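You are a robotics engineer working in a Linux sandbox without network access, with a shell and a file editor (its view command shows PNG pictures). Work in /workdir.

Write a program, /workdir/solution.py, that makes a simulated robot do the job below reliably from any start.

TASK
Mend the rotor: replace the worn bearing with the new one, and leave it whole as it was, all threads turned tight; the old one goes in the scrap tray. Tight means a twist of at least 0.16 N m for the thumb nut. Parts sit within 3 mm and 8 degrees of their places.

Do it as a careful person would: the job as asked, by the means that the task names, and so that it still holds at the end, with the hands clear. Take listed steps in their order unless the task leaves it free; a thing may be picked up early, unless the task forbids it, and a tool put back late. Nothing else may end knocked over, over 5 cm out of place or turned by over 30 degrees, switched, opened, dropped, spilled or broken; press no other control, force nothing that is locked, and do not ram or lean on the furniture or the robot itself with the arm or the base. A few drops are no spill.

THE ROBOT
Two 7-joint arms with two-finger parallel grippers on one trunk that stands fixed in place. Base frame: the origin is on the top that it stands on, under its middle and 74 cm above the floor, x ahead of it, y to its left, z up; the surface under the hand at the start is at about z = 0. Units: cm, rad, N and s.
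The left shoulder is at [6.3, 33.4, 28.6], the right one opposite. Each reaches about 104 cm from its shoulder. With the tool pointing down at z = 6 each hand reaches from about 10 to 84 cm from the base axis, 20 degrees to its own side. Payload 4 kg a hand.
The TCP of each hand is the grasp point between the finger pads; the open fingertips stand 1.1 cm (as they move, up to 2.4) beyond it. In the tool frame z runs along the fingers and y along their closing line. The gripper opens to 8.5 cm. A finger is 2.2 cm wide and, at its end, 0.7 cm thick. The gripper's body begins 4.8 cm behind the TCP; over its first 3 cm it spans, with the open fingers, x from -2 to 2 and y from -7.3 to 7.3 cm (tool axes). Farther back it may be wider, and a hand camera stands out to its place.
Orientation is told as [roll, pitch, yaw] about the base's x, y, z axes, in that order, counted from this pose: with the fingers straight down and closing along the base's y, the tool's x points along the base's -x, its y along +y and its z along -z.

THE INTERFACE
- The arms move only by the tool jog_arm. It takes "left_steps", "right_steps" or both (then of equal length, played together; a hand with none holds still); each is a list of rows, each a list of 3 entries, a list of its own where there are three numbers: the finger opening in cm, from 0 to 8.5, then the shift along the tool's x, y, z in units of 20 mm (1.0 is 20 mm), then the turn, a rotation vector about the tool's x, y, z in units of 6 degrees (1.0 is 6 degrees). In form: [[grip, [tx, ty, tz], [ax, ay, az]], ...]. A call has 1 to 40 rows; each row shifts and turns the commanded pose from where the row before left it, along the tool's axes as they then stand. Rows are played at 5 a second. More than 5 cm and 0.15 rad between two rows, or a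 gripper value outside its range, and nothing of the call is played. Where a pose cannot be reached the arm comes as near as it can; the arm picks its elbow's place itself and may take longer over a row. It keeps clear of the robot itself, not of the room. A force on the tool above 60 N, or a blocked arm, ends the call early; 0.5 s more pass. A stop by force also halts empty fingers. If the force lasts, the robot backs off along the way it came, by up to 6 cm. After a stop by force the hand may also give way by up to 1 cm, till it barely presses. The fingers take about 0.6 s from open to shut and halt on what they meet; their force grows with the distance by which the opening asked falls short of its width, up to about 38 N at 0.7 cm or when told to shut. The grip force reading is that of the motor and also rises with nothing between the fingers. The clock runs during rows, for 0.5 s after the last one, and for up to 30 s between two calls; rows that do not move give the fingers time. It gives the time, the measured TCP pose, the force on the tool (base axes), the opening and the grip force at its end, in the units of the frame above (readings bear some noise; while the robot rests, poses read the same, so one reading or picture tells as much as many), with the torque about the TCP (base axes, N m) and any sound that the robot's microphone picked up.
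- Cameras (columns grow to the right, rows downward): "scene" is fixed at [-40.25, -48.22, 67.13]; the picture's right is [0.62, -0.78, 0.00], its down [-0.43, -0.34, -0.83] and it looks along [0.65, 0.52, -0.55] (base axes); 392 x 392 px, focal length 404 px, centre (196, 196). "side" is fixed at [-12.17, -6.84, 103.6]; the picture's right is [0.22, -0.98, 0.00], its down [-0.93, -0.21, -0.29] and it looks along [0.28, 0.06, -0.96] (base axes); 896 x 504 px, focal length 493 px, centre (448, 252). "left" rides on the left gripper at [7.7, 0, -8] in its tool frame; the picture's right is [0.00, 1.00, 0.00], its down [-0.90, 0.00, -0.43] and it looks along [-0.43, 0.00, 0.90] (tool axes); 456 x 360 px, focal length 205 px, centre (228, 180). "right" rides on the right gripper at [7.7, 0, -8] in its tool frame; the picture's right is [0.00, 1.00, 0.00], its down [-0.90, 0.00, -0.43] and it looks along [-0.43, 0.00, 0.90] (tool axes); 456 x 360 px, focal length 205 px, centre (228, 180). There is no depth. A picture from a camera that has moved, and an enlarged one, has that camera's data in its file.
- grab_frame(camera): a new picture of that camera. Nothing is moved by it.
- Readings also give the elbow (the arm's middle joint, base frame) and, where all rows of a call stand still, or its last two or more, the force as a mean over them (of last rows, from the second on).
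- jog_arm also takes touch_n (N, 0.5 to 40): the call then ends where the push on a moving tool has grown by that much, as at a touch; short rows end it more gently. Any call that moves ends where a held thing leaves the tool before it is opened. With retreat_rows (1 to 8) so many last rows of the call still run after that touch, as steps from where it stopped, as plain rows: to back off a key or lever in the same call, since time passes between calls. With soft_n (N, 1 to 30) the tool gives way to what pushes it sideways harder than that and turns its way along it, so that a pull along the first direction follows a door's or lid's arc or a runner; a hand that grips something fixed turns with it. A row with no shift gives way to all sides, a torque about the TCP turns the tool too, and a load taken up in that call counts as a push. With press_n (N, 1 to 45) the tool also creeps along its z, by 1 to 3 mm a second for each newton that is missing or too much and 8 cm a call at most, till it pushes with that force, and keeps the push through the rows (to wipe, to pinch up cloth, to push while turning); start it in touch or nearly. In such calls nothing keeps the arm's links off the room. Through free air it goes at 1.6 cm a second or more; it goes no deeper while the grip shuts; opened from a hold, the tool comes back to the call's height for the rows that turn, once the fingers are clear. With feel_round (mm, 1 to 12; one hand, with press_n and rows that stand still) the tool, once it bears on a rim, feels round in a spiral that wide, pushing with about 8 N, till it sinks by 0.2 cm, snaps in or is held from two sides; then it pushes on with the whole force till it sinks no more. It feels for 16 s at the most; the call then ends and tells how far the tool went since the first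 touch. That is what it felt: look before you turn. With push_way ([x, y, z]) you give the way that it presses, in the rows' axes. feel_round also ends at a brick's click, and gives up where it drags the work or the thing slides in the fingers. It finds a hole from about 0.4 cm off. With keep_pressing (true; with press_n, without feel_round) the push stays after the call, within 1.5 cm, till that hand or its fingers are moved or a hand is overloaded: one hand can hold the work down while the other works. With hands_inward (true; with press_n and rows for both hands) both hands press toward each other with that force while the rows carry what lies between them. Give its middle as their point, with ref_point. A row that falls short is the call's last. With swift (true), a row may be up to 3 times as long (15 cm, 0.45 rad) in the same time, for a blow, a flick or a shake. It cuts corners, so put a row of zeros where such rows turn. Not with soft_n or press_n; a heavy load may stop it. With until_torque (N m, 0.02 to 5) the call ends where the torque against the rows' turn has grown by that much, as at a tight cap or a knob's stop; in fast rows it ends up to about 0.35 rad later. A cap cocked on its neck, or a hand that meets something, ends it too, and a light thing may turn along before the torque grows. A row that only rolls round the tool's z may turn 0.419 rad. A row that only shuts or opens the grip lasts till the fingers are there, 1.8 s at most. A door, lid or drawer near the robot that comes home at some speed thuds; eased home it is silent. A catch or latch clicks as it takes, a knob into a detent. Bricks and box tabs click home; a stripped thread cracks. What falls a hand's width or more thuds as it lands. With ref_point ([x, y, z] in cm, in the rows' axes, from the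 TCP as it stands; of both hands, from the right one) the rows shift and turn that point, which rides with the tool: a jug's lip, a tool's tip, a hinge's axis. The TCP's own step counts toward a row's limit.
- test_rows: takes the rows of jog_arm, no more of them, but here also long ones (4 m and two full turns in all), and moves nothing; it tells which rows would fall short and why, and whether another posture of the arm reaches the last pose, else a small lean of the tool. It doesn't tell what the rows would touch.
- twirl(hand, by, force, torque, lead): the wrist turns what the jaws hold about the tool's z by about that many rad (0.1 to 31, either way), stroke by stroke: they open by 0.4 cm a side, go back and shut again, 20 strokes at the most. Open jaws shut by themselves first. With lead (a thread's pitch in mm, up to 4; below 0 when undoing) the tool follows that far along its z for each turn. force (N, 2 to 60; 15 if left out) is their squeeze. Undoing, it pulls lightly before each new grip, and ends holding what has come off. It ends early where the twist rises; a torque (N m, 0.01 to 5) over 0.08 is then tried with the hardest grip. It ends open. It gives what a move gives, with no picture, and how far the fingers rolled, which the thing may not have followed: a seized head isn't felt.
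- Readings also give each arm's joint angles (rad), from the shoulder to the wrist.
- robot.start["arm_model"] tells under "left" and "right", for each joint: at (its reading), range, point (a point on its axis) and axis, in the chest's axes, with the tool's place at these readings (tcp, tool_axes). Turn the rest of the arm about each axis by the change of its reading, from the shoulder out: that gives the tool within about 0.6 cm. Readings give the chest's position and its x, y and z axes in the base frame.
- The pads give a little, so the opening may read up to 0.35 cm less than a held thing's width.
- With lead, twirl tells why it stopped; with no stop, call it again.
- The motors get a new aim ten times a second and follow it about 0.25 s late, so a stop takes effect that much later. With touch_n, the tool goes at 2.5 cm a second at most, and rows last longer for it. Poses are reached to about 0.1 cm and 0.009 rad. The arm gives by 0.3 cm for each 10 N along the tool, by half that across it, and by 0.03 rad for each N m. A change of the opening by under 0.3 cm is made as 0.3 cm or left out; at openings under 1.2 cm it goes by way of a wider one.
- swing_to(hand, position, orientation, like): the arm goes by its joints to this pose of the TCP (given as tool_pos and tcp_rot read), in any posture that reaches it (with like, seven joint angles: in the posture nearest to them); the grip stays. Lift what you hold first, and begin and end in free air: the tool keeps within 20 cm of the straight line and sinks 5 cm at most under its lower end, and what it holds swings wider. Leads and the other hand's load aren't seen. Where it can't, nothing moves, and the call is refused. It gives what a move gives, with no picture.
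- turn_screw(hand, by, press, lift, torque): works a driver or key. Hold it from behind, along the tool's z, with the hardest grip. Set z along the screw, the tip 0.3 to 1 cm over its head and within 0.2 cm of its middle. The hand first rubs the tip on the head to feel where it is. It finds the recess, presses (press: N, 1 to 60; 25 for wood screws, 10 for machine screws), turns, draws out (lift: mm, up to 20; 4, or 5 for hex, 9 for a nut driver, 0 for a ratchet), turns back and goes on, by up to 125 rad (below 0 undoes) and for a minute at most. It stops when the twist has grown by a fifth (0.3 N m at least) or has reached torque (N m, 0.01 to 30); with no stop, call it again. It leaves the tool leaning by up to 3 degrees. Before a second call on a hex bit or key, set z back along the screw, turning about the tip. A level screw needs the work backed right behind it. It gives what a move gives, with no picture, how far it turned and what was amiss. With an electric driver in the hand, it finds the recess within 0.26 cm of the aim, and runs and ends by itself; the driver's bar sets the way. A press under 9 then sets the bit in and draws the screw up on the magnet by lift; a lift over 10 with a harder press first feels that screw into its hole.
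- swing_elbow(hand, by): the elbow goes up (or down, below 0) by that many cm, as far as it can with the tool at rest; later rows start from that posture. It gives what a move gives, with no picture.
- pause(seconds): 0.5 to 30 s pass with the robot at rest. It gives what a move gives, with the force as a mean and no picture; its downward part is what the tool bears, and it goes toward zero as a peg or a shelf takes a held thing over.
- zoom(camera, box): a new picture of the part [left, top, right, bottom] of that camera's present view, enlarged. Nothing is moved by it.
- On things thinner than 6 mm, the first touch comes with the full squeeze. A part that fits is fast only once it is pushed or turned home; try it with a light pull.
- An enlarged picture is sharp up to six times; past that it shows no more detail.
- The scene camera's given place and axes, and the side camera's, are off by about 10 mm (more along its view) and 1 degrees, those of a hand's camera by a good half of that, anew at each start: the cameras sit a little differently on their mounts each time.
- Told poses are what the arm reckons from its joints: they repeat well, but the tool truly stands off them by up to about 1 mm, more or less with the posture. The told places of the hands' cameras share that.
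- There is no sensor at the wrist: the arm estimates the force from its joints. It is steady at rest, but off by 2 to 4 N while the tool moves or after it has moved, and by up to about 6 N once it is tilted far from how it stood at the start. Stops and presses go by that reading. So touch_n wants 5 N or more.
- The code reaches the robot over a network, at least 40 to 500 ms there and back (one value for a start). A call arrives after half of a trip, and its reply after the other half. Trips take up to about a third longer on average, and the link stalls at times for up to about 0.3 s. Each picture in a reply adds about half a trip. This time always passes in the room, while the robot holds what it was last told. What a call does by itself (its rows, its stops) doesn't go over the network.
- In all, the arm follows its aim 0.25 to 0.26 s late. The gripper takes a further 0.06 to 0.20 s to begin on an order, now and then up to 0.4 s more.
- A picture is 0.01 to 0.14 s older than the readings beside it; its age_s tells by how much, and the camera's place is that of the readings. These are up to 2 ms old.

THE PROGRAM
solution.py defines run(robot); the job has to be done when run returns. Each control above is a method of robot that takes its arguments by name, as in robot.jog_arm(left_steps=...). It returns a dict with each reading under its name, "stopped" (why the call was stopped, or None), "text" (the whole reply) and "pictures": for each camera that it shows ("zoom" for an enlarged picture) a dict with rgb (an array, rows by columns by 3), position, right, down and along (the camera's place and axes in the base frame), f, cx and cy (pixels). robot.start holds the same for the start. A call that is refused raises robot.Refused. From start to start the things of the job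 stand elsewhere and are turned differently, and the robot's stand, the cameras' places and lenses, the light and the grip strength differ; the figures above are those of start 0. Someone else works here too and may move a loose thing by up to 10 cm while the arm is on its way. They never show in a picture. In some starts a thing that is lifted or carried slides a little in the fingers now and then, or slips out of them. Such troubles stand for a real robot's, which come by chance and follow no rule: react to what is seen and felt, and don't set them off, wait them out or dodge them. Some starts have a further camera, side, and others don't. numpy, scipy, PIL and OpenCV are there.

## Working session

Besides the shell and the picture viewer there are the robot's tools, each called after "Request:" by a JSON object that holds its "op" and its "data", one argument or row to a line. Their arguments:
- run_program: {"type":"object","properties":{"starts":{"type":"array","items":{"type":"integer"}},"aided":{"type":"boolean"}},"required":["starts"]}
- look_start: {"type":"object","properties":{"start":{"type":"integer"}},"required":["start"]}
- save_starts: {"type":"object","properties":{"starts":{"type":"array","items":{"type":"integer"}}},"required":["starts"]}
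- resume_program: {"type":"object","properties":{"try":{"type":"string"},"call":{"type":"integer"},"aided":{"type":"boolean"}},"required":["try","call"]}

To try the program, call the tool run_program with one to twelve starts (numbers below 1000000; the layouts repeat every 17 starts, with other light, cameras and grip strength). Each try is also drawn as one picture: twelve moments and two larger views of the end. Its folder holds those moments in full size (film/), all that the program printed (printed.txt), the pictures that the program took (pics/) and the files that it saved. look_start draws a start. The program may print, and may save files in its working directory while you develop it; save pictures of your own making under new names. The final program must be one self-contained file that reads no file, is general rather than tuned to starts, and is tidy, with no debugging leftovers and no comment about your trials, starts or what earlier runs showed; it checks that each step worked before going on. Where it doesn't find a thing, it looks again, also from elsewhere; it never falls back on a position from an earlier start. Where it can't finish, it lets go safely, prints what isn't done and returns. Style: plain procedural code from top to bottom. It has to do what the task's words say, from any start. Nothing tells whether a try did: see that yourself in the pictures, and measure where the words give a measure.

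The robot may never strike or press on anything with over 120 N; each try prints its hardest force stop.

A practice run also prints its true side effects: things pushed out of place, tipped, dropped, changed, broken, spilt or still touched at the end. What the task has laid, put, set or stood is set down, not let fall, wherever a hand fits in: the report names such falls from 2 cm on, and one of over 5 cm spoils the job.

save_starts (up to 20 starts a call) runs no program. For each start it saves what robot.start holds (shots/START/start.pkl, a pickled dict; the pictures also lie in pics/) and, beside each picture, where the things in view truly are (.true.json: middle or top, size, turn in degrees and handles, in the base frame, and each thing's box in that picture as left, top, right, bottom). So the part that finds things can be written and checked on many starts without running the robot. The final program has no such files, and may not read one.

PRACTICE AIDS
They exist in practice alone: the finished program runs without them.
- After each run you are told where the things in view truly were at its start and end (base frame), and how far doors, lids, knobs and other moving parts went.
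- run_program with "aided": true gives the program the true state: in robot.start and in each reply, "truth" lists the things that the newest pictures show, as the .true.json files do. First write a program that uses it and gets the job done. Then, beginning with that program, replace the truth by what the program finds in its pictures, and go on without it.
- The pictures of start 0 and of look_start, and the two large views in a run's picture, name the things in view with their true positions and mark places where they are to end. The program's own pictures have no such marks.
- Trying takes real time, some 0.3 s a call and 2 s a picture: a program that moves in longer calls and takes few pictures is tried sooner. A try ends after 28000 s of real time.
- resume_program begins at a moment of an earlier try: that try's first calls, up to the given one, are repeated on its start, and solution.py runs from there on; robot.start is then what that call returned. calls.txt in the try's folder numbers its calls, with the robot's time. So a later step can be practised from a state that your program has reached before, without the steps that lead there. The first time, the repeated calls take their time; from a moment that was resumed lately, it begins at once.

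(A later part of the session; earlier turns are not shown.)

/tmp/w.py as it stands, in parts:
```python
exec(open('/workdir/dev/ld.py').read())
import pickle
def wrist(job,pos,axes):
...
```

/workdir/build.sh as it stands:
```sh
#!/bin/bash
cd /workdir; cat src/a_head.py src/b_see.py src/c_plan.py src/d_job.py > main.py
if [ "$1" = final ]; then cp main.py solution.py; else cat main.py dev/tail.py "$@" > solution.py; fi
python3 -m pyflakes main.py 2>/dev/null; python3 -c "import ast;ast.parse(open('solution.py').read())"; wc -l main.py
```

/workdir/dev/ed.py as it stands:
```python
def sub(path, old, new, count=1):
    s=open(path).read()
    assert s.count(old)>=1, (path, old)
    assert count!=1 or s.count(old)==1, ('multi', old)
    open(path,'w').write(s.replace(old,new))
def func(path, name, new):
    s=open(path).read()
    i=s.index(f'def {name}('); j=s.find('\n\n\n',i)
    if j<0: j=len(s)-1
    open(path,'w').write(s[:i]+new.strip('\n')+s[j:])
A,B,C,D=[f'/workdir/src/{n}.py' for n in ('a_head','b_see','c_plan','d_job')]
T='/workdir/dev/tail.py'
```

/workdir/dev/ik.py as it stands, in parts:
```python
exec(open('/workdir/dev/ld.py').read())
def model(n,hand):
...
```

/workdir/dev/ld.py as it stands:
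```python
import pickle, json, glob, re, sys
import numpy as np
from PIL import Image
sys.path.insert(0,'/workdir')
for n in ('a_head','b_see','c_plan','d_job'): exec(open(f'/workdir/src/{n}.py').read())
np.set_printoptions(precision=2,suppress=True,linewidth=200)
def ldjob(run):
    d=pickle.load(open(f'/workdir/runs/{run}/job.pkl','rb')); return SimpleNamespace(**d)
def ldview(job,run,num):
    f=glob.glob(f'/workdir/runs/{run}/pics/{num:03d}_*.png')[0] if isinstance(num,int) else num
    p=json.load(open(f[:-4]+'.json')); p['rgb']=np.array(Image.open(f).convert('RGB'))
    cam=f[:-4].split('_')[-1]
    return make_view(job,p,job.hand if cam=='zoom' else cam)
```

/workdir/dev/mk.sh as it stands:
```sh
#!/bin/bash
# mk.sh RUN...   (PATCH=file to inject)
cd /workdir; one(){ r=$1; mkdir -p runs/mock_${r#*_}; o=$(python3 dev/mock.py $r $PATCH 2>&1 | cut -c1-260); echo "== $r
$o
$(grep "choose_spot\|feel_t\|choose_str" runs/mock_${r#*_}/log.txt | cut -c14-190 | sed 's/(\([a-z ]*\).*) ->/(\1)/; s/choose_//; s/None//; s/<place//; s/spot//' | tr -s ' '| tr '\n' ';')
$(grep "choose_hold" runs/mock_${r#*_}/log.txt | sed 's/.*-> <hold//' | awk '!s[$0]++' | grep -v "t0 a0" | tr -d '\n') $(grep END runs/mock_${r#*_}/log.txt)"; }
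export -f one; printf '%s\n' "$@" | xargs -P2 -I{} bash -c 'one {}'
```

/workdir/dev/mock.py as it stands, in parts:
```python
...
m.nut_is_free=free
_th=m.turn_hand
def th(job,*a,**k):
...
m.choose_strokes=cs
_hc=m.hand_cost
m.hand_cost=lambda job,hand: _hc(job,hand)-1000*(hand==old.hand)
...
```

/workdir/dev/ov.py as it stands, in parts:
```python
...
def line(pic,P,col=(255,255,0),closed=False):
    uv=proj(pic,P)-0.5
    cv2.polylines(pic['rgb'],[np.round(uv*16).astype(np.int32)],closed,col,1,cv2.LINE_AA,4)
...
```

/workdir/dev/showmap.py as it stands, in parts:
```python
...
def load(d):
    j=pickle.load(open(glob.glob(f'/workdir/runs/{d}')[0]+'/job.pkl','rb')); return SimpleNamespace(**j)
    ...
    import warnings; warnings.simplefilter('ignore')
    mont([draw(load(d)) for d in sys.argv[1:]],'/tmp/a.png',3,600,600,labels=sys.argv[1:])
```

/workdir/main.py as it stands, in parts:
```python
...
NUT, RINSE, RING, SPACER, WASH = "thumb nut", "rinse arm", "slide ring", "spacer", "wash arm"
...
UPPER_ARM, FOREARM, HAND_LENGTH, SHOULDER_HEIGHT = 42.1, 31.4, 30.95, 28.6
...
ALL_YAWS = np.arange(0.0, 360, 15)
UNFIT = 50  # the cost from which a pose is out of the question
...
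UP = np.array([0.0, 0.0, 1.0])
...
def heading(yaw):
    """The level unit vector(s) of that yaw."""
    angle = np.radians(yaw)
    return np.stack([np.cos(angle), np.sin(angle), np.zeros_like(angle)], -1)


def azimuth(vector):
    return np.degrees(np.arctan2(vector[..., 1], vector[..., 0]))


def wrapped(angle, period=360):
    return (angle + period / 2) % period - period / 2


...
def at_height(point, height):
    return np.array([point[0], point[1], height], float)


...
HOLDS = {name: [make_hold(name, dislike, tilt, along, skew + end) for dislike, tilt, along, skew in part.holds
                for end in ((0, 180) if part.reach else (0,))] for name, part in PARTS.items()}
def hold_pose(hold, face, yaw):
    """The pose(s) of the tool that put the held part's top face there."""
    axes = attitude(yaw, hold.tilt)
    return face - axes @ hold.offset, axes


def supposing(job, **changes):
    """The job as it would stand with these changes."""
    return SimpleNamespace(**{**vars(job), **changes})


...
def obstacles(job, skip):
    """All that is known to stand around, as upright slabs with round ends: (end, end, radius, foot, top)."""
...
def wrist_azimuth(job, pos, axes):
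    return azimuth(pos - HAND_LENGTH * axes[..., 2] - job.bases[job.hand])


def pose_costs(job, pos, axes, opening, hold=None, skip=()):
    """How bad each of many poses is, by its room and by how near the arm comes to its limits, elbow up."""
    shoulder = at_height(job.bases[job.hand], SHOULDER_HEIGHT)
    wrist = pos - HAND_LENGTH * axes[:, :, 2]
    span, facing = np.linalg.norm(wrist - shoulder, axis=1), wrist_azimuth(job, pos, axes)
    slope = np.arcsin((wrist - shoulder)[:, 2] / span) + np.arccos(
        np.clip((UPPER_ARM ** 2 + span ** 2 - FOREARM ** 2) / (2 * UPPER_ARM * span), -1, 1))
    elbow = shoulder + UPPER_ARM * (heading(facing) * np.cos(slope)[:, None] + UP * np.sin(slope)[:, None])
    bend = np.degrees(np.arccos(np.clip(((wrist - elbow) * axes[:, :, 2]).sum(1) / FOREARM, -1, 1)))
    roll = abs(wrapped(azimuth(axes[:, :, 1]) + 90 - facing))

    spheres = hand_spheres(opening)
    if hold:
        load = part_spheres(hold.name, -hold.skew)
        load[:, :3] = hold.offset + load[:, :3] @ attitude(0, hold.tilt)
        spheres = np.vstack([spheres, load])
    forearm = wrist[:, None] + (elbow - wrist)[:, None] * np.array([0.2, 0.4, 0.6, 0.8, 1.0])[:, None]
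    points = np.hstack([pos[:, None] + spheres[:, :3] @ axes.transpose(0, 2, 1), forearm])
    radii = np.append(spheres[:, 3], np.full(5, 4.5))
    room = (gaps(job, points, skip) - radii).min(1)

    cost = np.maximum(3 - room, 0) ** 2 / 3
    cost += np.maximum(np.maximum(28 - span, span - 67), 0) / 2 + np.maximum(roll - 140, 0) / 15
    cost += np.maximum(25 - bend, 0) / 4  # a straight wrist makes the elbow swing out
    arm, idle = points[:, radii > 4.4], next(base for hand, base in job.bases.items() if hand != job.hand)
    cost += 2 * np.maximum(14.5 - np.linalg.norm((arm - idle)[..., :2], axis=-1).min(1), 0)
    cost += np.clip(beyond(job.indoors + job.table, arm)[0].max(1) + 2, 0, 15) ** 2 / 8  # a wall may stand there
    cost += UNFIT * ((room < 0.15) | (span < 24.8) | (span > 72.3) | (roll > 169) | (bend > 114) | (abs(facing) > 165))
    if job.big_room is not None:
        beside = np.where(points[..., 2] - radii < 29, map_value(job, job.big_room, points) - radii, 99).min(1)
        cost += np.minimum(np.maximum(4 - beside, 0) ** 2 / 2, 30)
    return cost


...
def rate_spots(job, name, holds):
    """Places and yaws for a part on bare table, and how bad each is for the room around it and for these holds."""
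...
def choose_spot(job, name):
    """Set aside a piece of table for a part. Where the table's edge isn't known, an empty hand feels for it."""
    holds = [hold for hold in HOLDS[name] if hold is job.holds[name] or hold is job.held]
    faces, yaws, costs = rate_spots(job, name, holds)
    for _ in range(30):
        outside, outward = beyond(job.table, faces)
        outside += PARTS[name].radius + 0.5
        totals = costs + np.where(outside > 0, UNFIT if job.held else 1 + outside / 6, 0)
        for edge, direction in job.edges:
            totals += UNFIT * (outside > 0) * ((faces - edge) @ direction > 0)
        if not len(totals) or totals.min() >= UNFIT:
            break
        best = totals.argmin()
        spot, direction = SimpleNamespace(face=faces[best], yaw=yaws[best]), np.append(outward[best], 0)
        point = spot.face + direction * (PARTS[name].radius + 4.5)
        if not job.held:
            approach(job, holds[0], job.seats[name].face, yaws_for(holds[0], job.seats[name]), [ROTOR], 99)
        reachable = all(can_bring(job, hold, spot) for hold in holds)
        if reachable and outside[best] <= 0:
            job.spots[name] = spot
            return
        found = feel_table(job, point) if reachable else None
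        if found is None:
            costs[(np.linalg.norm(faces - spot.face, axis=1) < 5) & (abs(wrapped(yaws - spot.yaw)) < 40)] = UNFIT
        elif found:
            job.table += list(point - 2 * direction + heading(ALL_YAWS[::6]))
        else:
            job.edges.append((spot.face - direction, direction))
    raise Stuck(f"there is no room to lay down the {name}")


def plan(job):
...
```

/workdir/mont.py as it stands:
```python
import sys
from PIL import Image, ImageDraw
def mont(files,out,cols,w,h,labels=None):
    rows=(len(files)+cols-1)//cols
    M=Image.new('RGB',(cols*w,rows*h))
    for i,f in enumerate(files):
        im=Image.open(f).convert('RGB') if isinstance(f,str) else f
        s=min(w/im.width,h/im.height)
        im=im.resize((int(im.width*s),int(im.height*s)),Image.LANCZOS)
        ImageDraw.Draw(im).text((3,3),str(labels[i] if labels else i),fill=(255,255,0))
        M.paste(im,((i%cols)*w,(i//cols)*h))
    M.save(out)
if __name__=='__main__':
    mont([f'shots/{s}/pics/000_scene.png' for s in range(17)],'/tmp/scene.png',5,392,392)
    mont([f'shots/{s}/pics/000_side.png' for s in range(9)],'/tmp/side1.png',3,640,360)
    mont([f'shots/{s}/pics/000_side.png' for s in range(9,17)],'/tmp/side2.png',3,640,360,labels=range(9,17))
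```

```bash
cd /workdir; cp -r src dev/src_016a; cat > /tmp/e.py <<'E'
import sys; sys.path.insert(0,'/workdir/dev')
from ed import *
sub(C,'''    bend = np.degrees(np.arccos(np.clip(((wrist - elbow) * axes[:, :, 2]).sum(1) / FOREARM, -1, 1)))
    roll = abs(wrapped(azimuth(axes[:, :, 1]) + 90 - facing))
''','''    ahead, left = (wrist - elbow) / np.linalg.norm(wrist - elbow, axis=1, keepdims=True), heading(facing + 90)
    turn = np.stack([np.cross(left, ahead), left, ahead], 1) @ axes  # the hand against the forearm
    swivel, roll = abs(azimuth(turn[:, :, 2])), abs(azimuth(turn[:, 2]))
    bend = np.degrees(np.arccos(np.clip(turn[:, 2, 2], -1, 1)))
''')
sub(C,'''    cost += np.maximum(25 - bend, 0) / 4  # a straight wrist makes the elbow swing out
''','''    cost += np.maximum(25 - bend, 0) / 2 + np.maximum(swivel - 100, 0) / 10  # a straight wrist may flip over
''')
sub(C,'''    cost += UNFIT * ((room < 0.15) | (span < 24.8) | (span > 72.3) | (roll > 169) | (bend > 114) | (abs(facing) > 165))
''','''    cost += UNFIT * ((room < 0.15) | (span < 24.8) | (span > 72.3) | (abs(facing) > 165))
    cost += UNFIT * ((swivel > 150) | (bend > 114) | (roll > 169))
''')
sub(D,'''            totals += UNFIT * (outside > 0) * ((faces - edge) @ direction > 0)
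''','''            totals += 12 * (outside > 0) * ((faces - edge) @ direction > 0)
''')
sub(D,'''        if found is None:
            costs[(np.linalg.norm(faces - spot.face, axis=1) < 5) & (abs(wrapped(yaws - spot.yaw)) < 40)] = UNFIT
        elif found:
            job.table += list(point - 2 * direction + heading(ALL_YAWS[::6]))
        else:
            job.edges.append((spot.face - direction, direction))
''','''        near = np.linalg.norm(faces - spot.face, axis=1) < 5
        if found:
            job.table += list(point - 2 * direction + heading(ALL_YAWS[::6]))
        elif not reachable:
            costs[near & (abs(wrapped(yaws - spot.yaw)) < 40)] = UNFIT
        else:
            costs[near & (outside > outside[best] - 1)] = UNFIT
            job.edges += [(spot.face - direction, direction)] * (found is False)
''')
E
python3 /tmp/e.py; cat > /tmp/w2.py <<'E'
exec(open('/tmp/w.py').read().split("job=SimpleNamespace")[0])
job=SimpleNamespace(**pickle.load(open('runs/mock_start3/plan.pkl','rb')))
yaws=np.arange(-200,40,30.)
pos,axes=hold_pose(HOLDS[NUT][2],job.seats[NUT].face,yaws)
print(wrist(job,pos,axes).T)
shoulder = at_height(job.bases[job.hand], SHOULDER_HEIGHT)
wr = pos - HAND_LENGTH * axes[:, :, 2]
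span, facing = np.linalg.norm(wr - shoulder, axis=1), wrist_azimuth(job, pos, axes)
slope = np.arcsin((wr - shoulder)[:, 2] / span) + np.arccos(np.clip((UPPER_ARM ** 2 + span ** 2 - FOREARM ** 2) / (2 * UPPER_ARM * span), -1, 1))
elbow = shoulder + UPPER_ARM * (heading(facing) * np.cos(slope)[:, None] + UP * np.sin(slope)[:, None])
ahead, left = (wr - elbow) / np.linalg.norm(wr - elbow, axis=1, keepdims=True), heading(facing + 90)
turn = np.stack([np.cross(left, ahead), left, ahead], 1) @ axes
print(azimuth(turn[:, :, 2]), azimuth(turn[:,2]))
E
python3 /tmp/w2.py
```

```text
[[ -30.39  -40.04  -55.97  -87.35  142.95   72.56   49.     35.92]
 [ 104.09   75.16   48.38   22.66    9.22   32.01   58.22   85.42]
 [ 129.73  120.98  114.7   116.92 -149.94 -113.99 -116.57 -124.08]]
[-30.39 -40.04 -55.97 -87.35 142.95  72.56  49.    35.92] [-129.73 -120.98 -114.7  -116.92  149.94  113.99  116.57  124.08]
```

```bash
cd /workdir; export OMP_NUM_THREADS=1; python3 - <<'E'
s=open('dev/mock.py').read()
a=s.index('_th=m.turn_hand'); b=s.index('_hc=m.hand_cost')
open('dev/mock.py','w').write(s[:a]+s[b:])
E
./build.sh; time dev/mk.sh 015_start{3,20,12,16} 014_start{9,6}
```

```text
1421 main.py
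== 015_start3
The rotor is mended and the worn bearing lies in the scrap tray.
{'out': ((2.9), 327, [[-5.0, 3.0], [-12.0, -26.0]]), 'swings': 34, 'flip': (25), 'limit': 0, 'stray': 12, 'swdev': (3.3), 'rej': 6, 'n': 1530}
 strokes() <hold thumb nut t-40 a0 s0> [-185.57 -105.57]; feel_table() ; (wash arm) [14.48 13.08 2.6 ] 75.0>; feel_table() ; feel_table() ; feel_table() True ; (rinse arm) [ 42.48 -36.92 2. ] 105.0>; (thumb nut) [ 30.48 -16.92 1.7 ] 0.0>; feel_table() ; feel_table() ; feel_table() ; feel_table() True ; (slide ring) [-15.52 -14.92 0.8 ] 0.0>; feel_table() ; feel_table() ; (spacer) [ 34.48 -20.92 2. ] 0.0>;
 wash arm t-18 a3.6 s0>  rinse arm t-30 a0 s202>  slide ring t-40 a0 s0>  spacer t-40 a0 s0>  worn bearing t-40 a0 s0>  new bearing t-40 a0 s0>  thumb nut t-40 a0 s0>   527.5 #454  END real 14 cpu 14
== 015_start20
The rotor is mended and the worn bearing lies in the scrap tray.
{'out': ((3.1), 157, [[-1.0, 0.0], [-8.0, -30.0]]), 'swings': 46, 'flip': (18), 'limit': 0, 'stray': 12, 'swdev': (3.2), 'rej': 9, 'n': 1828}
 strokes() <hold thumb nut t-40 a0 s0> [-185.69 -105.69]; feel_table() True ; (wash arm) [-13.64 -14.92 2.6 ] 195.0>; feel_table() False ; feel_table() ; feel_table() ; feel_table() False ; feel_table() True ; (rinse arm) [ 42.36 -36.92 2. ] 105.0>; (thumb nut) [ 30.36 -16.92 1.7 ] 0.0>; feel_table() ; feel_table() False ; feel_table() False ; feel_table() False ; (slide ring) [18.36 1.08 0.8 ] 0.0>; feel_table() ; feel_table() False ; (spacer) [ 34.36 -20.92 2. ] 0.0>;
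 wash arm t-18 a3.6 s0>  rinse arm t-30 a0 s202>  slide ring t-40 a0 s0>  spacer t-40 a0 s0>  worn bearing t-40 a0 s0>  new bearing t-40 a0 s0>  thumb nut t-40 a0 s0>   633.4 #524  END real 17 cpu 16
== 015_start12
Stopped: the hand can't get at the nut.
Not done: take off the thumb nut; take off the rinse arm; take off the slide ring; take off the spacer; take off the wash arm; put the worn bearing in the scrap tray; fit the new bearing; fit the wash arm; fit the spacer; fit the slide ring; fit the rinse arm;
{'out': ((5.5), 96, [[-5.0, -17.0], [-31.0, -8.0]]), 'swings': 5, 'flip': (0), 'limit': 0, 'stray': 7, 'swdev': (0.6), 'rej': 0, 'n': 311}
 strokes() <hold thumb nut t0 a0 s0> [ 92.89 252.89]; (wash arm) [23.46 15.81 2.6 ] 30.0>; feel_table() True ; (rinse arm) [-8.54 19.81 2. ] 255.0>; (thumb nut) [21.46 23.81 1.7 ] 0.0>; feel_table() True ; (slide ring) [-24.54 -6.19 0.8 ] 0.0>; feel_table() True ; (spacer) [-30.54 -2.19 2. ] 0.0>;
 wash arm t0 a3.8 s0>  worn bearing t-30 a0 s0>  new bearing t-30 a0 s0>   133.6 #164  END real 11 cpu 11
== 015_start16
With the left hand there is no room to lay down the rinse arm.
Traceback (most recent call last):
  File "/workdir/solution.py", line 1500, in run
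    try: _run(_Robot(robot))
         ~~~~^^^^^^^^^^^^^^^
  File "/workdir/solution.py", line 1415, in run
    action(job, *details)
    ~~~~~~^^^^^^^^^^^^^^^
  File "/workdir/solution.py", line 1382, in get_ready
    survey(job)
    ~~~~~~^^^^^
  File "/workdir/solution.py", line 1454, in g
    if not enter or extra or r is not None: _log(('  end ' + name if enter else txt), '->', _short(r), extra(job, r, *a) if extra else '')
                                                                                                       ~~~~~^^^^^^^^^^^^
  File "/workdir/solution.py", line 1467, in <lambda>
    _wrap('survey', True, lambda j, r: f"S={j.spindle} {_true(NUT)} fault={j.mount_fault[j.hand]*[1,1,1,100,100,100]} rinse {j.seats[RINSE].yaw} {_true(RINSE)} wash {j.seats[WASH].yaw} {_true(WASH)}" + _dump(j))
                                                                           ~~~~~~~~~~~~~^^^^^^^^
KeyError: 'right'

{'out': ((11.5), 711, [[-4.0, -38.0], [19.0, -30.0]]), 'swings': 5, 'flip': (0), 'limit': 0, 'stray': 7, 'swdev': (0.7), 'rej': 0, 'n': 2506}
 strokes() <hold thumb nut t0 a0 s0> [-193.67 26.33]; feel_table() False ; feel_table() False ; feel_table() False ; feel_table() False ; feel_table() False ; feel_table() False ; feel_table() False ; feel_table() False ; feel_table() False ; feel_table() False ; feel_table() False ; feel_table() False ; feel_table() False ; feel_table() False ; feel_table() False ; feel_table() False ; feel_table() False ; feel_table() False ; feel_table() False ; feel_table() False ; feel_table() False ; feel_table() False ; feel_table() False ; feel_table() False ; feel_table() False ; feel_table() False ; feel_table() True ; (wash arm) [ 20.22 -27.04 2.6 ] 255.0>; feel_table() False ; feel_table() False ; feel_table() False ; feel_table()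 False ; feel_table() False ; feel_table() False ; feel_table() False ; feel_table() False ; feel_table() False ; feel_table() False ; feel_table() False ; feel_table() False ; feel_table() False ; feel_table() False ; feel_table() False ; feel_table() False ; feel_table() False ; feel_table() False ; feel_table() False ; feel_table() False ; feel_table() False ; feel_table() False ; feel_table() False ; feel_table() False ; feel_table() False ; feel_table() False ; feel_table() False ; feel_table() False ; feel_table() False ; feel_table() False ;
 wash arm t0 a-3.8 s180>  worn bearing t-30 a0 s0>  new bearing t-30 a0 s0>   749.7 #675  END real 21 cpu 21
== 014_start9
The rotor is mended and the worn bearing lies in the scrap tray.
{'out': ((10.6), 801, [[28.0, 24.0], [53.0, 9.0]]), 'swings': 10, 'flip': (0), 'limit': 0, 'stray': 9, 'swdev': (1.1), 'rej': 0, 'n': 4597}
 strokes() <hold thumb nut t0 a0 s0> [-184.37 35.63]; feel_table() False ; feel_table() False ; feel_table() True ; (wash arm) [ 25.21 -25.95 2.6 ] 60.0>; feel_table() False ; feel_table() False ; feel_table() False ; feel_table() False ; feel_table() False ; feel_table() False ; feel_table() False ; feel_table() False ; feel_table() False ; feel_table() False ; feel_table() False ; feel_table() False ; feel_table() False ; feel_table() False ; feel_table() False ; feel_table() False ; feel_table() False ; feel_table() False ; feel_table() True ; (rinse arm) [25.21 -5.95 2. ] 75.0>; feel_table() False ; feel_table() False ; feel_table() False ; (thumb nut) [ 17.21 -23.95 1.7 ] 0.0>; feel_table() False ; feel_table() False ; feel_table() False ; feel_table() False ; feel_table() False ; feel_table() False ; feel_table() False ; feel_table() False ; feel_table() False ; feel_table() False ; feel_table() False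 ; feel_table() False ; feel_table() False ; feel_table() False ; feel_table() False ; feel_table() False ; feel_table() False ; feel_table() False ; (slide ring) [ 11.21 -19.95 0.8 ] 0.0>; feel_table() False ; feel_table() False ; feel_table() False ; feel_table() False ; feel_table() False ; feel_table() False ; feel_table() False ; feel_table() False ; feel_table() False ; feel_table() False ; feel_table() False ; feel_table() False ; feel_table() False ; feel_table() False ; feel_table() False ; feel_table() False ; feel_table() False ; feel_table() False ; feel_table() False ; feel_table() False ; feel_table() False ; feel_table() False ; feel_table() False ; feel_table() False ; feel_table() False ; feel_table() False ; feel_table() False ; feel_table() True ; (spacer) [27.21 12.05 2. ] 0.0>;
 wash arm t0 a3.8 s180>  worn bearing t-30 a0 s0>  new bearing t-30 a0 s0>  1243.8 #1067 END real 33 cpu 31
== 014_start6
Stopped: the hand can't get at the worn bearing.
Not done: put the worn bearing in the scrap tray; fit the new bearing; fit the wash arm; fit the spacer; fit the slide ring; fit the rinse arm; start the thumb nut; tighten the thumb nut; check the rotor.
{'out': ((10.1), 447, [[29.0, -17.0], [53.0, 2.0]]), 'swings': 5, 'flip': (0), 'limit': 0, 'stray': 8, 'swdev': (1.5), 'rej': 0, 'n': 3553}
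 strokes() <hold thumb nut t0 a0 s0> [-32.01 187.99]; feel_table() False ; feel_table() False ; feel_table() False ; feel_table() False ; feel_table() False ; feel_table() False ; feel_table() True ; (wash arm) [25.16 20.05 2.6 ] 105.0>; feel_table() False ; feel_table() False ; feel_table() False ; feel_table() False ; feel_table() False ; feel_table() False ; feel_table() False ; feel_table() False ; feel_table() False ; feel_table() False ; feel_table() False ; feel_table() ; feel_table() False ; feel_table() False ; feel_table() True ; (rinse arm) [29.16 28.05 2. ] 285.0>; (thumb nut) [ 1.16 18.05 1.7 ] 0.0>; feel_table() False ; feel_table() False ; feel_table() False ; feel_table() False ; feel_table() False ; feel_table() False ; feel_table() False ; feel_table() False ; feel_table() False ; feel_table() False ; feel_table() False ; feel_table() False ; feel_table() ; feel_table() False ; feel_table() False ; feel_table() False ; feel_table() False ; feel_table() False ; feel_table() False ; feel_table() False ; feel_table() False ; feel_table() False ; feel_table() False ; feel_table() False ; feel_table() False ; feel_table() False ; feel_table() True ; (slide ring) [25.16 -7.95 0.8 ] 0.0>; feel_table() False ; feel_table() False ; feel_table() False ; feel_table() False ; feel_table() False ; feel_table() False ; feel_table() False ; feel_table() False ; feel_table() False ; feel_table() False ; feel_table() False ; feel_table() False ; feel_table() False ; (spacer) [27.16 0.05 2. ] 0.0>; (worn bearing) [ 17.16 -11.95 1.2 ] 0.0>;
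 wash arm t0 a3.8 s0>  worn bearing t-30 a0 s0>  new bearing t-30 a0 s0>   957.8 #829  END real 28 cpu 25
real	1m8.698s
user	1m57.103s
sys	0m1.945s
```

```bash
cd /workdir; export OMP_NUM_THREADS=1; cat > /tmp/e.py <<'E'
import sys; sys.path.insert(0,'/workdir/dev')
from ed import *
sub(D,'''            totals += 12 * (outside > 0) * ((faces - edge) @ direction > 0)
''','''            totals += UNFIT * (outside > 0) * ((faces - edge) @ direction > 0.3 * np.linalg.norm(faces - edge, axis=1))
''')
sub(D,'''        near = np.linalg.norm(faces - spot.face, axis=1) < 5
        if found:
            job.table += list(point - 2 * direction + heading(ALL_YAWS[::6]))
        elif not reachable:
            costs[near & (abs(wrapped(yaws - spot.yaw)) < 40)] = UNFIT
        else:
            costs[near & (outside > outside[best] - 1)] = UNFIT
            job.edges += [(spot.face - direction, direction)] * (found is False)
''','''        near = np.linalg.norm(faces - spot.face, axis=1) < 5
        if not reachable:
            costs[near & (abs(wrapped(yaws - spot.yaw)) < 40)] = UNFIT
        elif found is None:
            costs[near & (outside > 0)] = UNFIT
        elif found:
            job.table += list(point - 2 * direction + heading(ALL_YAWS[::6]))
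        else:
            job.edges.append((spot.face - 2 * direction, direction))
''')
E
python3 /tmp/e.py; cat > dev/spots.py <<'E'
"""cost maps of the spots: spots.py mock_start12 ..."""
exec(open('/workdir/dev/ld.py').read())
from mont import mont
ims=[];labs=[]
for r in sys.argv[1:]:
    job=SimpleNamespace(**pickle.load(open(f'/workdir/runs/{r}/plan.pkl','rb')))
    allspots=dict(job.spots)
    for name in (WASH,RINSE,RING):
        job.spots={n:p for n,p in allspots.items() if list(allspots).index(n)<list(allspots).index(name)} if name!=RING else {n:allspots[n] for n in (WASH,RINSE)}
        faces,yaws,costs=rate_spots(job,name,[job.holds[name]])
        im=np.zeros((500,500,3),np.uint8)
        px=lambda p:(int((p[0]-job.spindle[0]+50)/0.2),int((50-(p[1]-job.spindle[1]))/0.2))
        for i in np.argsort(-costs):
            c=costs[i]; col=(70,0,0) if c>=50 else tuple(int(v) for v in cv2.applyColorMap(np.uint8([[min(c,25)*10]]),cv2.COLORMAP_JET)[0,0,::-1])
            x,y=px(faces[i]); cv2.rectangle(im,(x-4,y-4),(x+4,y+4),col,-1)
        for a,b,rr,f,t in obstacles(supposing(job,reserved=allspots),[]):
            cv2.line(im,px(a),px(b),(255,255,255),1)
            for e in (a,b): cv2.circle(im,px(e),int(rr/0.2),(255,255,255),1)
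        for P,col in ((job.table,(255,255,0)),(job.table+job.indoors,(255,0,255))):
            cv2.polylines(im,[cv2.convexHull(np.array([px(p) for p in P]))],True,col,1)
        ims.append(Image.fromarray(im)); labs.append(f'{r} {name} {job.hand} min {costs.min():.1f}')
mont(ims,'/tmp/a.png',3,500,500,labels=labs)
E
./build.sh; dev/mk.sh 015_start{12,16} 014_start{9,6} | cut -c1-700; python3 dev/spots.py mock_start12 mock_start9 mock_start3
```

```text
1422 main.py
== 015_start12
Stopped: the hand can't get at the nut.
Not done: take off the thumb nut; take off the rinse arm; take off the slide ring; take off the spacer; take off the wash arm; put the worn bearing in the scrap tray; fit the new bearing; fit the wash arm; fit the spacer; fit the slide ring; fit the rinse arm;
{'out': ((5.5), 96, [[-5.0, -17.0], [-31.0, -8.0]]), 'swings': 5, 'flip': (0), 'limit': 0, 'stray': 7, 'swdev': (0.6), 'rej': 0, 'n': 311}
 strokes() <hold thumb nut t0 a0 s0> [ 92.89 252.89]; (wash arm) [23.46 15.81 2.6 ] 30.0>; feel_table() True ; (rinse arm) [-8.54 19.81 2. ] 255.0>; (thumb nut) [21.46 23.81 1.7 ] 0.0>; feel_table() True ; (slide ring) [-24.54 -6.19 0.8 ] 0.0>; feel_table() True ; (spacer) [-30.54 -2.19 2. ] 0.0>;
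 wash arm t0 a3.8 s0>  worn bearing t-30 a0 s0>  new bearing t-30 a0 s0>   133.6 #164  END real 11 cpu 11
== 015_start16
The rotor is mended and the worn bearing lies in the scrap tray.
{'out': ((0.3), 467, [[1.0, 2.0], [-8.0, -27.0]]), 'swings': 7, 'flip': (0), 'limit': 0, 'stray': 10, 'swdev': (1.1), 'rej': 0, 'n': 2113}
 strokes() <hold thumb nut t0 a0 s0> [-193.67 26.33]; feel_table() False ; feel_table() False ; feel_table() False ; feel_table() False ; feel_table() False ; feel_table() False ; feel_table() True ; (wash arm) [ 22.22 -25.04 2.6 ] 75.0>; feel_table() True ; (rinse arm) [20.22 -9.04 2. ] 255.0>; feel_table() True ; (thumb nut) [ -7.78 -21.04 1.7 ] 0.0>; feel_table() True ; (slide ring) [ -7.78 -27.04 0.8 ] 0.0>; feel_table() False ; feel_table() True ; (spacer) [24.22 8.96 2. ] 0.0>;
 wash arm t0 a-3.8 s180>  worn bearing t-30 a0 s0>  new bearing t-30 a0 s0>   536.9 #474  END real 15 cpu 14
== 014_start9
The rotor is mended and the worn bearing lies in the scrap tray.
{'out': ((4.2), 330, [[29.0, 21.0], [29.0, 8.0]]), 'swings': 9, 'flip': (0), 'limit': 0, 'stray': 9, 'swdev': (0.7), 'rej': 0, 'n': 1951}
 strokes() <hold thumb nut t0 a0 s0> [-184.37 35.63]; feel_table() False ; feel_table() False ; feel_table() True ; (wash arm) [ 25.21 -25.95 2.6 ] 60.0>; feel_table() False ; feel_table() False ; feel_table() False ; feel_table() True ; (rinse arm) [27.21 -7.95 2. ] 60.0>; (thumb nut) [ 17.21 -23.95 1.7 ] 0.0>; (slide ring) [ 11.21 -19.95 0.8 ] 0.0>; feel_table() True ; (spacer) [27.21 4.05 2. ] 0.0>;
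 wash arm t0 a3.8 s180>  worn bearing t-30 a0 s0>  new bearing t-30 a0 s0>   492.7 #434  END real 13 cpu 14
== 014_start6
Stopped: the hand can't get at the worn bearing.
Not done: put the worn bearing in the scrap tray; fit the new bearing; fit the wash arm; fit the spacer; fit the slide ring; fit the rinse arm; start the thumb nut; tighten the thumb nut; check the rotor.
{'out': ((8.2), 109, [[12.0, -27.0], [34.0, -16.0]]), 'swings': 4, 'flip': (0), 'limit': 0, 'stray': 11, 'swdev': (1.0), 'rej': 0, 'n': 1415}
 strokes() <hold thumb nut t0 a0 s0> [-32.01 187.99]; feel_table() False ; feel_table() False ; feel_table() False ; feel_table() True ; (wash arm) [25.16 20.05 2.6 ] 105.0>; feel_table() ; feel_table() True ; (rinse arm) [29.16 -1.95 2. ] 225.0>; (thumb nut) [ 1.16 18.05 1.7 ] 0.0>; feel_table() ; feel_table() False ; feel_table() True ; (slide ring) [-8.84 26.05 0.8 ] 0.0>; (spacer) [-4.84 20.05 2. ] 0.0>; (worn bearing) [11.16 22.05 1.2 ] 0.0>;
 wash arm t0 a3.8 s0>  worn bearing t-30 a0 s0>  new bearing t-30 a0 s0>   342.8 #297  END real 11 cpu 12
```

View /tmp/a.png

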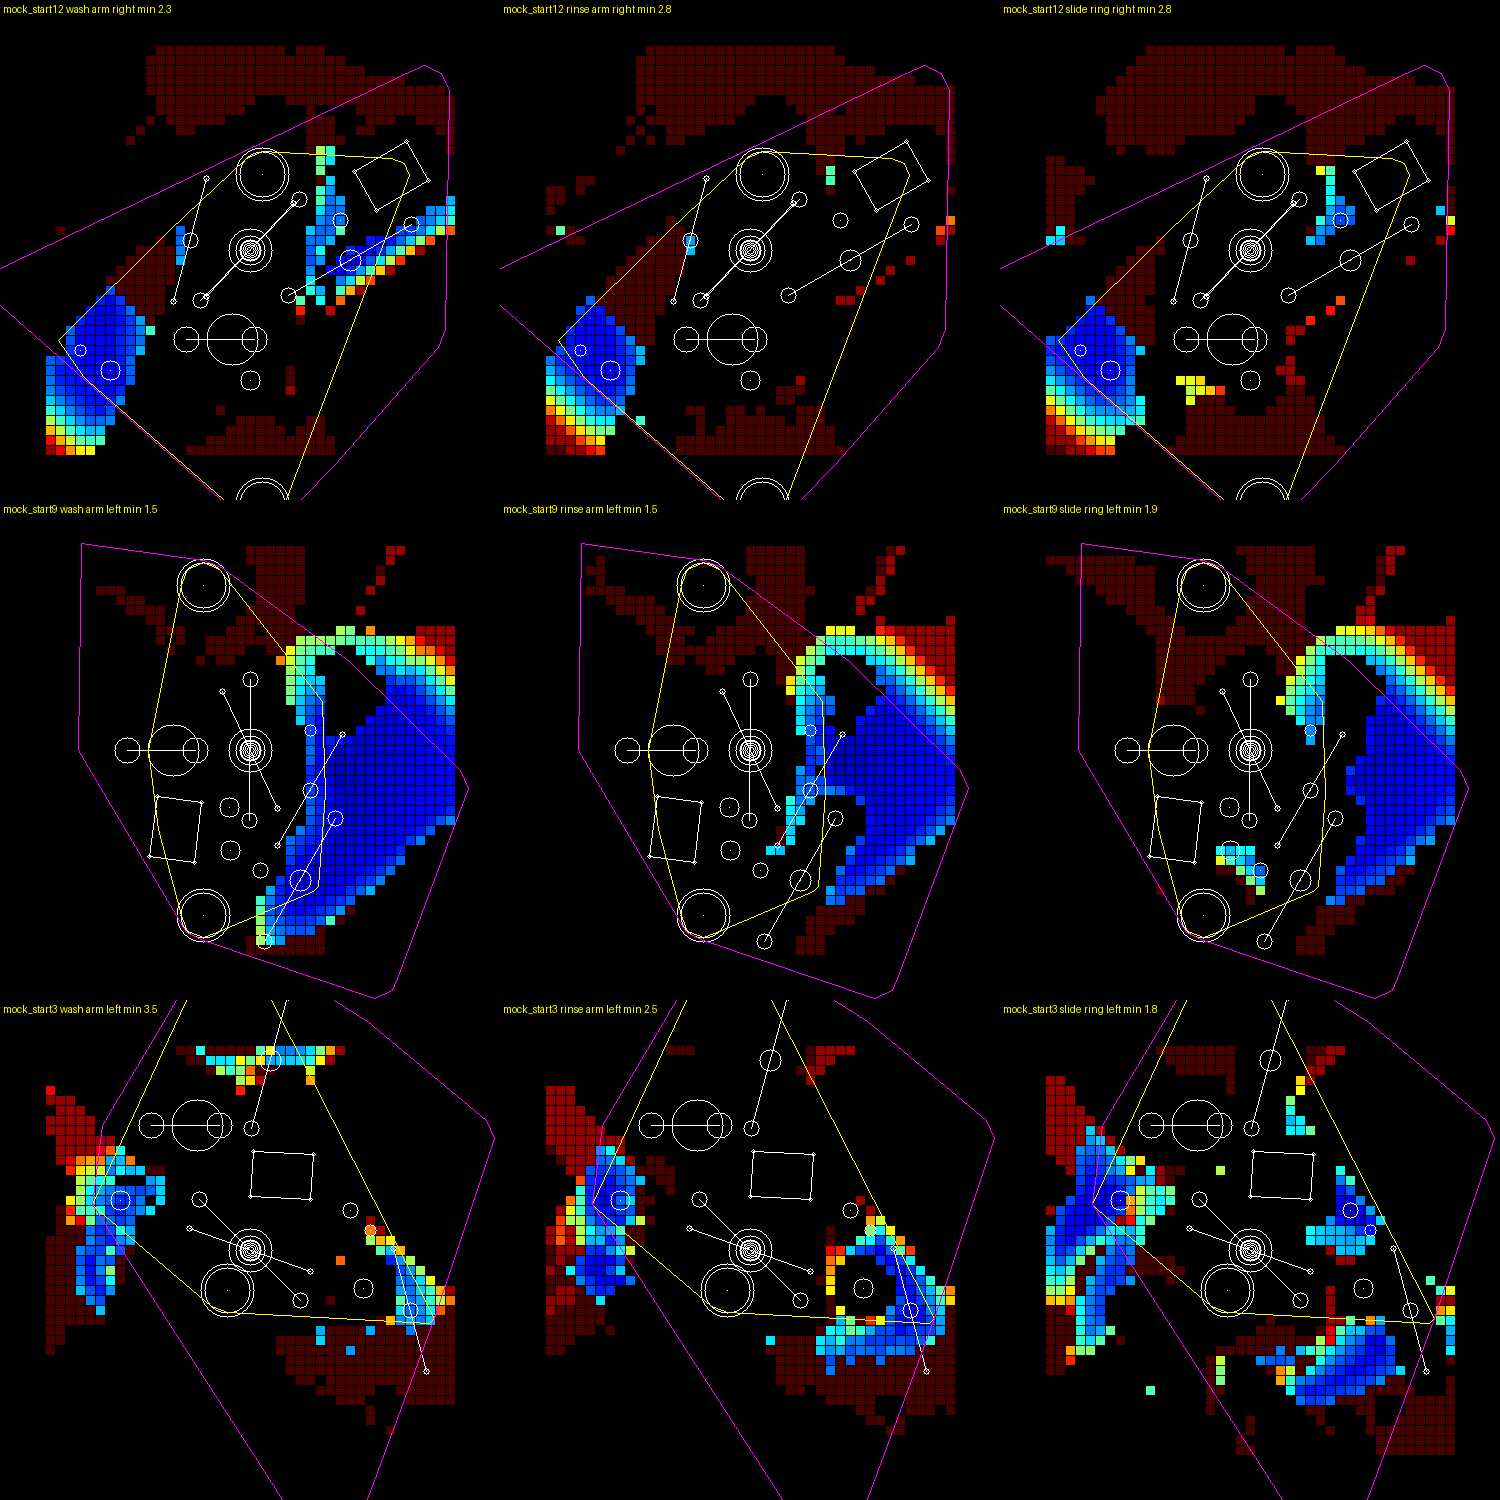

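```bash
cd /workdir; grep -v "find_face\|arm_yaw" runs/mock_start12/log.txt | cut -c1-220 | tail -22 | head -14; grep -v "find_face\|arm_yaw" runs/mock_start6/log.txt | cut -c1-220 | sed -n '/carry(worn/,$p' | head -50; grep "choose_spot" runs/015_start12/log.txt runs/014_start6/log.txt | cut -c1-150
```

```text
 118.7 #152      approach(<hold spacer t0 a0 s0>, [-30.54  -2.19   2.  ], <(24,)>, [spacer]) -> 225.00 q=[1.62 0.57 0.   1.45 0.   1.12 2.31]
 125.2 #155             elbow [-6.1, -15.7, 65.0] -> [-8.9, -19.5, 65.5] dp [0. 0. 0.] dt 2.0 [ 2.21  0.53 -0.39  1.27  0.2   1.37  0.29] [2.43 0.5  0.   1.28 0.   1.36 0.45] []
 128.3 #160        approach(<hold slide ring t0 a0 s0>, [-35.61   0.74   0.8 ], <(24,)>, [thumb nut,rinse arm,slide ring], 2.00) -> 165.00 q=[ 2.46  0.83 -0.    1.51  0.    0.8   0.42]
 131.7 #162        lower(2.40) -> -0.00 p=[-35.61   0.74   2.4 ] F=[0. 0. 0.] M=[0.  0.  0.3] w=8.5 g=30.0 
 133.6 #163      feel_table([-35.61   0.74   2.  ]) -> True 
 133.6 #163      approach(<hold spacer t0 a0 s0>, [ 3.46 17.81  9.3 ], <(24,)>, [rotor], 99) -> None q=[ 2.46  0.63 -0.    1.35  0.    1.17  0.42]
 133.6 #164      approach(<hold spacer t0 a0 s0>, [-30.54  -2.19   2.  ], <(24,)>, [spacer]) -> 165.00 q=[ 2.46  0.63 -0.    1.35  0.    1.17  0.42]
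 133.6 #164    choose_spot(spacer) -> None <place [-30.54  -2.19   2.  ] 0.0>
 133.6 #164    end plan -> None 
 133.6 #164  carry(thumb nut, lay_aside)
 133.6 #164    take(thumb nut)
 133.6 #164      undo_nut()
 133.6 #164        approach(<hold thumb nut t0 a0 s0>, [ 3.46 17.81 13.9 ], 172.89, [rotor], 2.00) -> None q=[ 2.46  0.63 -0.    1.35  0.    1.17  0.42]
 133.6 #164  END real 11 cpu 11
 316.4 #272  carry(worn bearing, scrap)
 316.4 #272    take(worn bearing)
 316.4 #272      pick(worn bearing)
 316.4 #273          approach(<hold worn bearing t-30 a0 s0>, [15.16 10.05  4.7 ], <(24,)>, [rotor]) -> 135.00 q=[ 1.16  0.62 -0.03  1.35  0.02  1.17  0.64]
 316.4 #273        choose_hold(worn bearing, <place [15.16 10.05  4.7 ] 0.0>, [rotor]) -> <hold worn bearing t-30 a0 s0> 
 320.1 #276             elbow [20.2, -24.0, 67.2] -> [14.6, -20.8, 67.9] dp [0. 0. 0.] dt 2.0 [ 0.61  0.42 -0.52  1.95 -0.46  0.72  1.62] [ 0.99  0.36  0.    1.97 -0.72  0.84  1.86] []
 321.2 #277        approach(<hold worn bearing t-30 a0 s0>, [15.16 10.05  4.7 ], <(24,)>, [rotor], 3.20) -> 135.00 q=[ 0.92  0.58 -0.1   2.07 -0.93  0.58  2.18]
 324.3 #280        grip(<hold worn bearing t-30 a0 s0>) -> True p=[15.6   9.62  6.1 ] F=[0. 0. 0.] M=[0.  0.  0.3] w=4.2 g=30.0 
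 326.6 #281        end pick -> True 
 326.6 #281    scrap()
 326.6 #281      locate(scrap tray, [[  4.07 -15.78   2.6 ]])
 329.6 #285        approach(<hold worn bearing t-30 a0 s0>, [  4.07 -15.78   1.6 ], <(24,)>, []) -> None q=[ 0.75  0.25 -0.    1.95 -0.24  1.42  2.74]
 329.6 #285        approach(<hold worn bearing t-40 a0 s0>, [  4.07 -15.78   1.6 ], <(24,)>, []) -> None q=[ 0.75  0.25 -0.    1.95 -0.24  1.42  2.74]
 329.6 #285        approach(<hold worn bearing t0 a0 s0>, [  4.07 -15.78   1.6 ], <(24,)>, []) -> None q=[ 0.75  0.25 -0.    1.95 -0.24  1.42  2.74]
 332.4 #289        approach(<hold worn bearing t-30 a0 s0>, [  4.07 -15.78   1.6 ], <(24,)>, []) -> None q=[ 0.75  0.2  -0.    1.87 -0.24  1.54  2.71]
 332.4 #289        approach(<hold worn bearing t-40 a0 s0>, [  4.07 -15.78   1.6 ], <(24,)>, []) -> None q=[ 0.75  0.2  -0.    1.87 -0.24  1.54  2.71]
 332.4 #289        approach(<hold worn bearing t0 a0 s0>, [  4.07 -15.78   1.6 ], <(24,)>, []) -> None q=[ 0.75  0.2  -0.    1.87 -0.24  1.54  2.71]
 332.4 #289  lay_aside()
 332.4 #290      approach(<hold worn bearing t-30 a0 s0>, [11.16 22.05  1.2 ], <(24,)>, [worn bearing]) -> 180.00 q=[ 0.75  0.2  -0.    1.87 -0.24  1.54  2.71]
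 332.4 #290    choose_spot(worn bearing) -> None <place [11.16 22.05  1.2 ] 0.0>
 336.2 #293    approach(<hold worn bearing t-30 a0 s0>, [11.16 22.05  1.2 ], <(24,)>, [worn bearing], 3.30) -> 180.00 q=[ 1.16  0.97 -0.07  1.29 -0.48  1.13  2.19]
 340.2 #295    lower(2.60) -> 0.00 p=[11.78 22.05  2.6 ] F=[0. 0. 0.] M=[0.  0.  0.3] w=4.2 g=30.0 
 340.9 #296    let_go() -> None Mz=0.0 worn bearing: 
 342.8 #297    end lay_aside -> True 
 342.8 #297  END real 11 cpu 12
 342.8 #297  thumb nut 
 342.8 #297  rinse arm 
 342.8 #297  slide ring 
 342.8 #297  spacer 
 342.8 #297  wash arm 
 342.8 #297  worn bearing 
 342.8 #297  new bearing 
 342.8 #297  scrap tray 
runs/015_start12/log.txt: 100.2 #75     choose_spot(wash arm) -> None <place [19.46 25.81  2.6 ] 105.0>
runs/015_start12/log.txt: 134.9 #98     choose_spot(rinse arm) -> None <place [-8.54 19.81  2.  ] 255.0>
runs/015_start12/log.txt: 138.7 #102    choose_spot(thumb nut) -> None <place [11.46  7.81  1.7 ] 0.0>
runs/015_start12/log.txt: 142.6 #106    choose_spot(slide ring) -> None <place [15.46 13.81  0.8 ] 0.0>
runs/015_start12/log.txt: 146.4 #110    choose_spot(spacer) -> None <place [27.46 19.81  2.  ] 0.0>
runs/015_start12/log.txt: 529.1 #319      choose_spot(new bearing) -> None <place [11.46 -8.19  1.2 ] 0.0>
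runs/014_start6/log.txt: 135.4 #106    choose_spot(wash arm) -> None <place [25.16 22.05  2.6 ] 105.0>
runs/014_start6/log.txt: 156.4 #120    choose_spot(rinse arm) -> None <place [27.16 -3.95  2.  ] 225.0>
runs/014_start6/log.txt: 159.8 #124    choose_spot(thumb nut) -> None <place [ 1.16 18.05  1.7 ] 0.0>
runs/014_start6/log.txt: 182.0 #140    choose_spot(slide ring) -> None <place [-6.84 26.05  0.8 ] 0.0>
runs/014_start6/log.txt: 185.4 #144    choose_spot(spacer) -> None <place [ 5.16 14.05  2.  ] 0.0>
```

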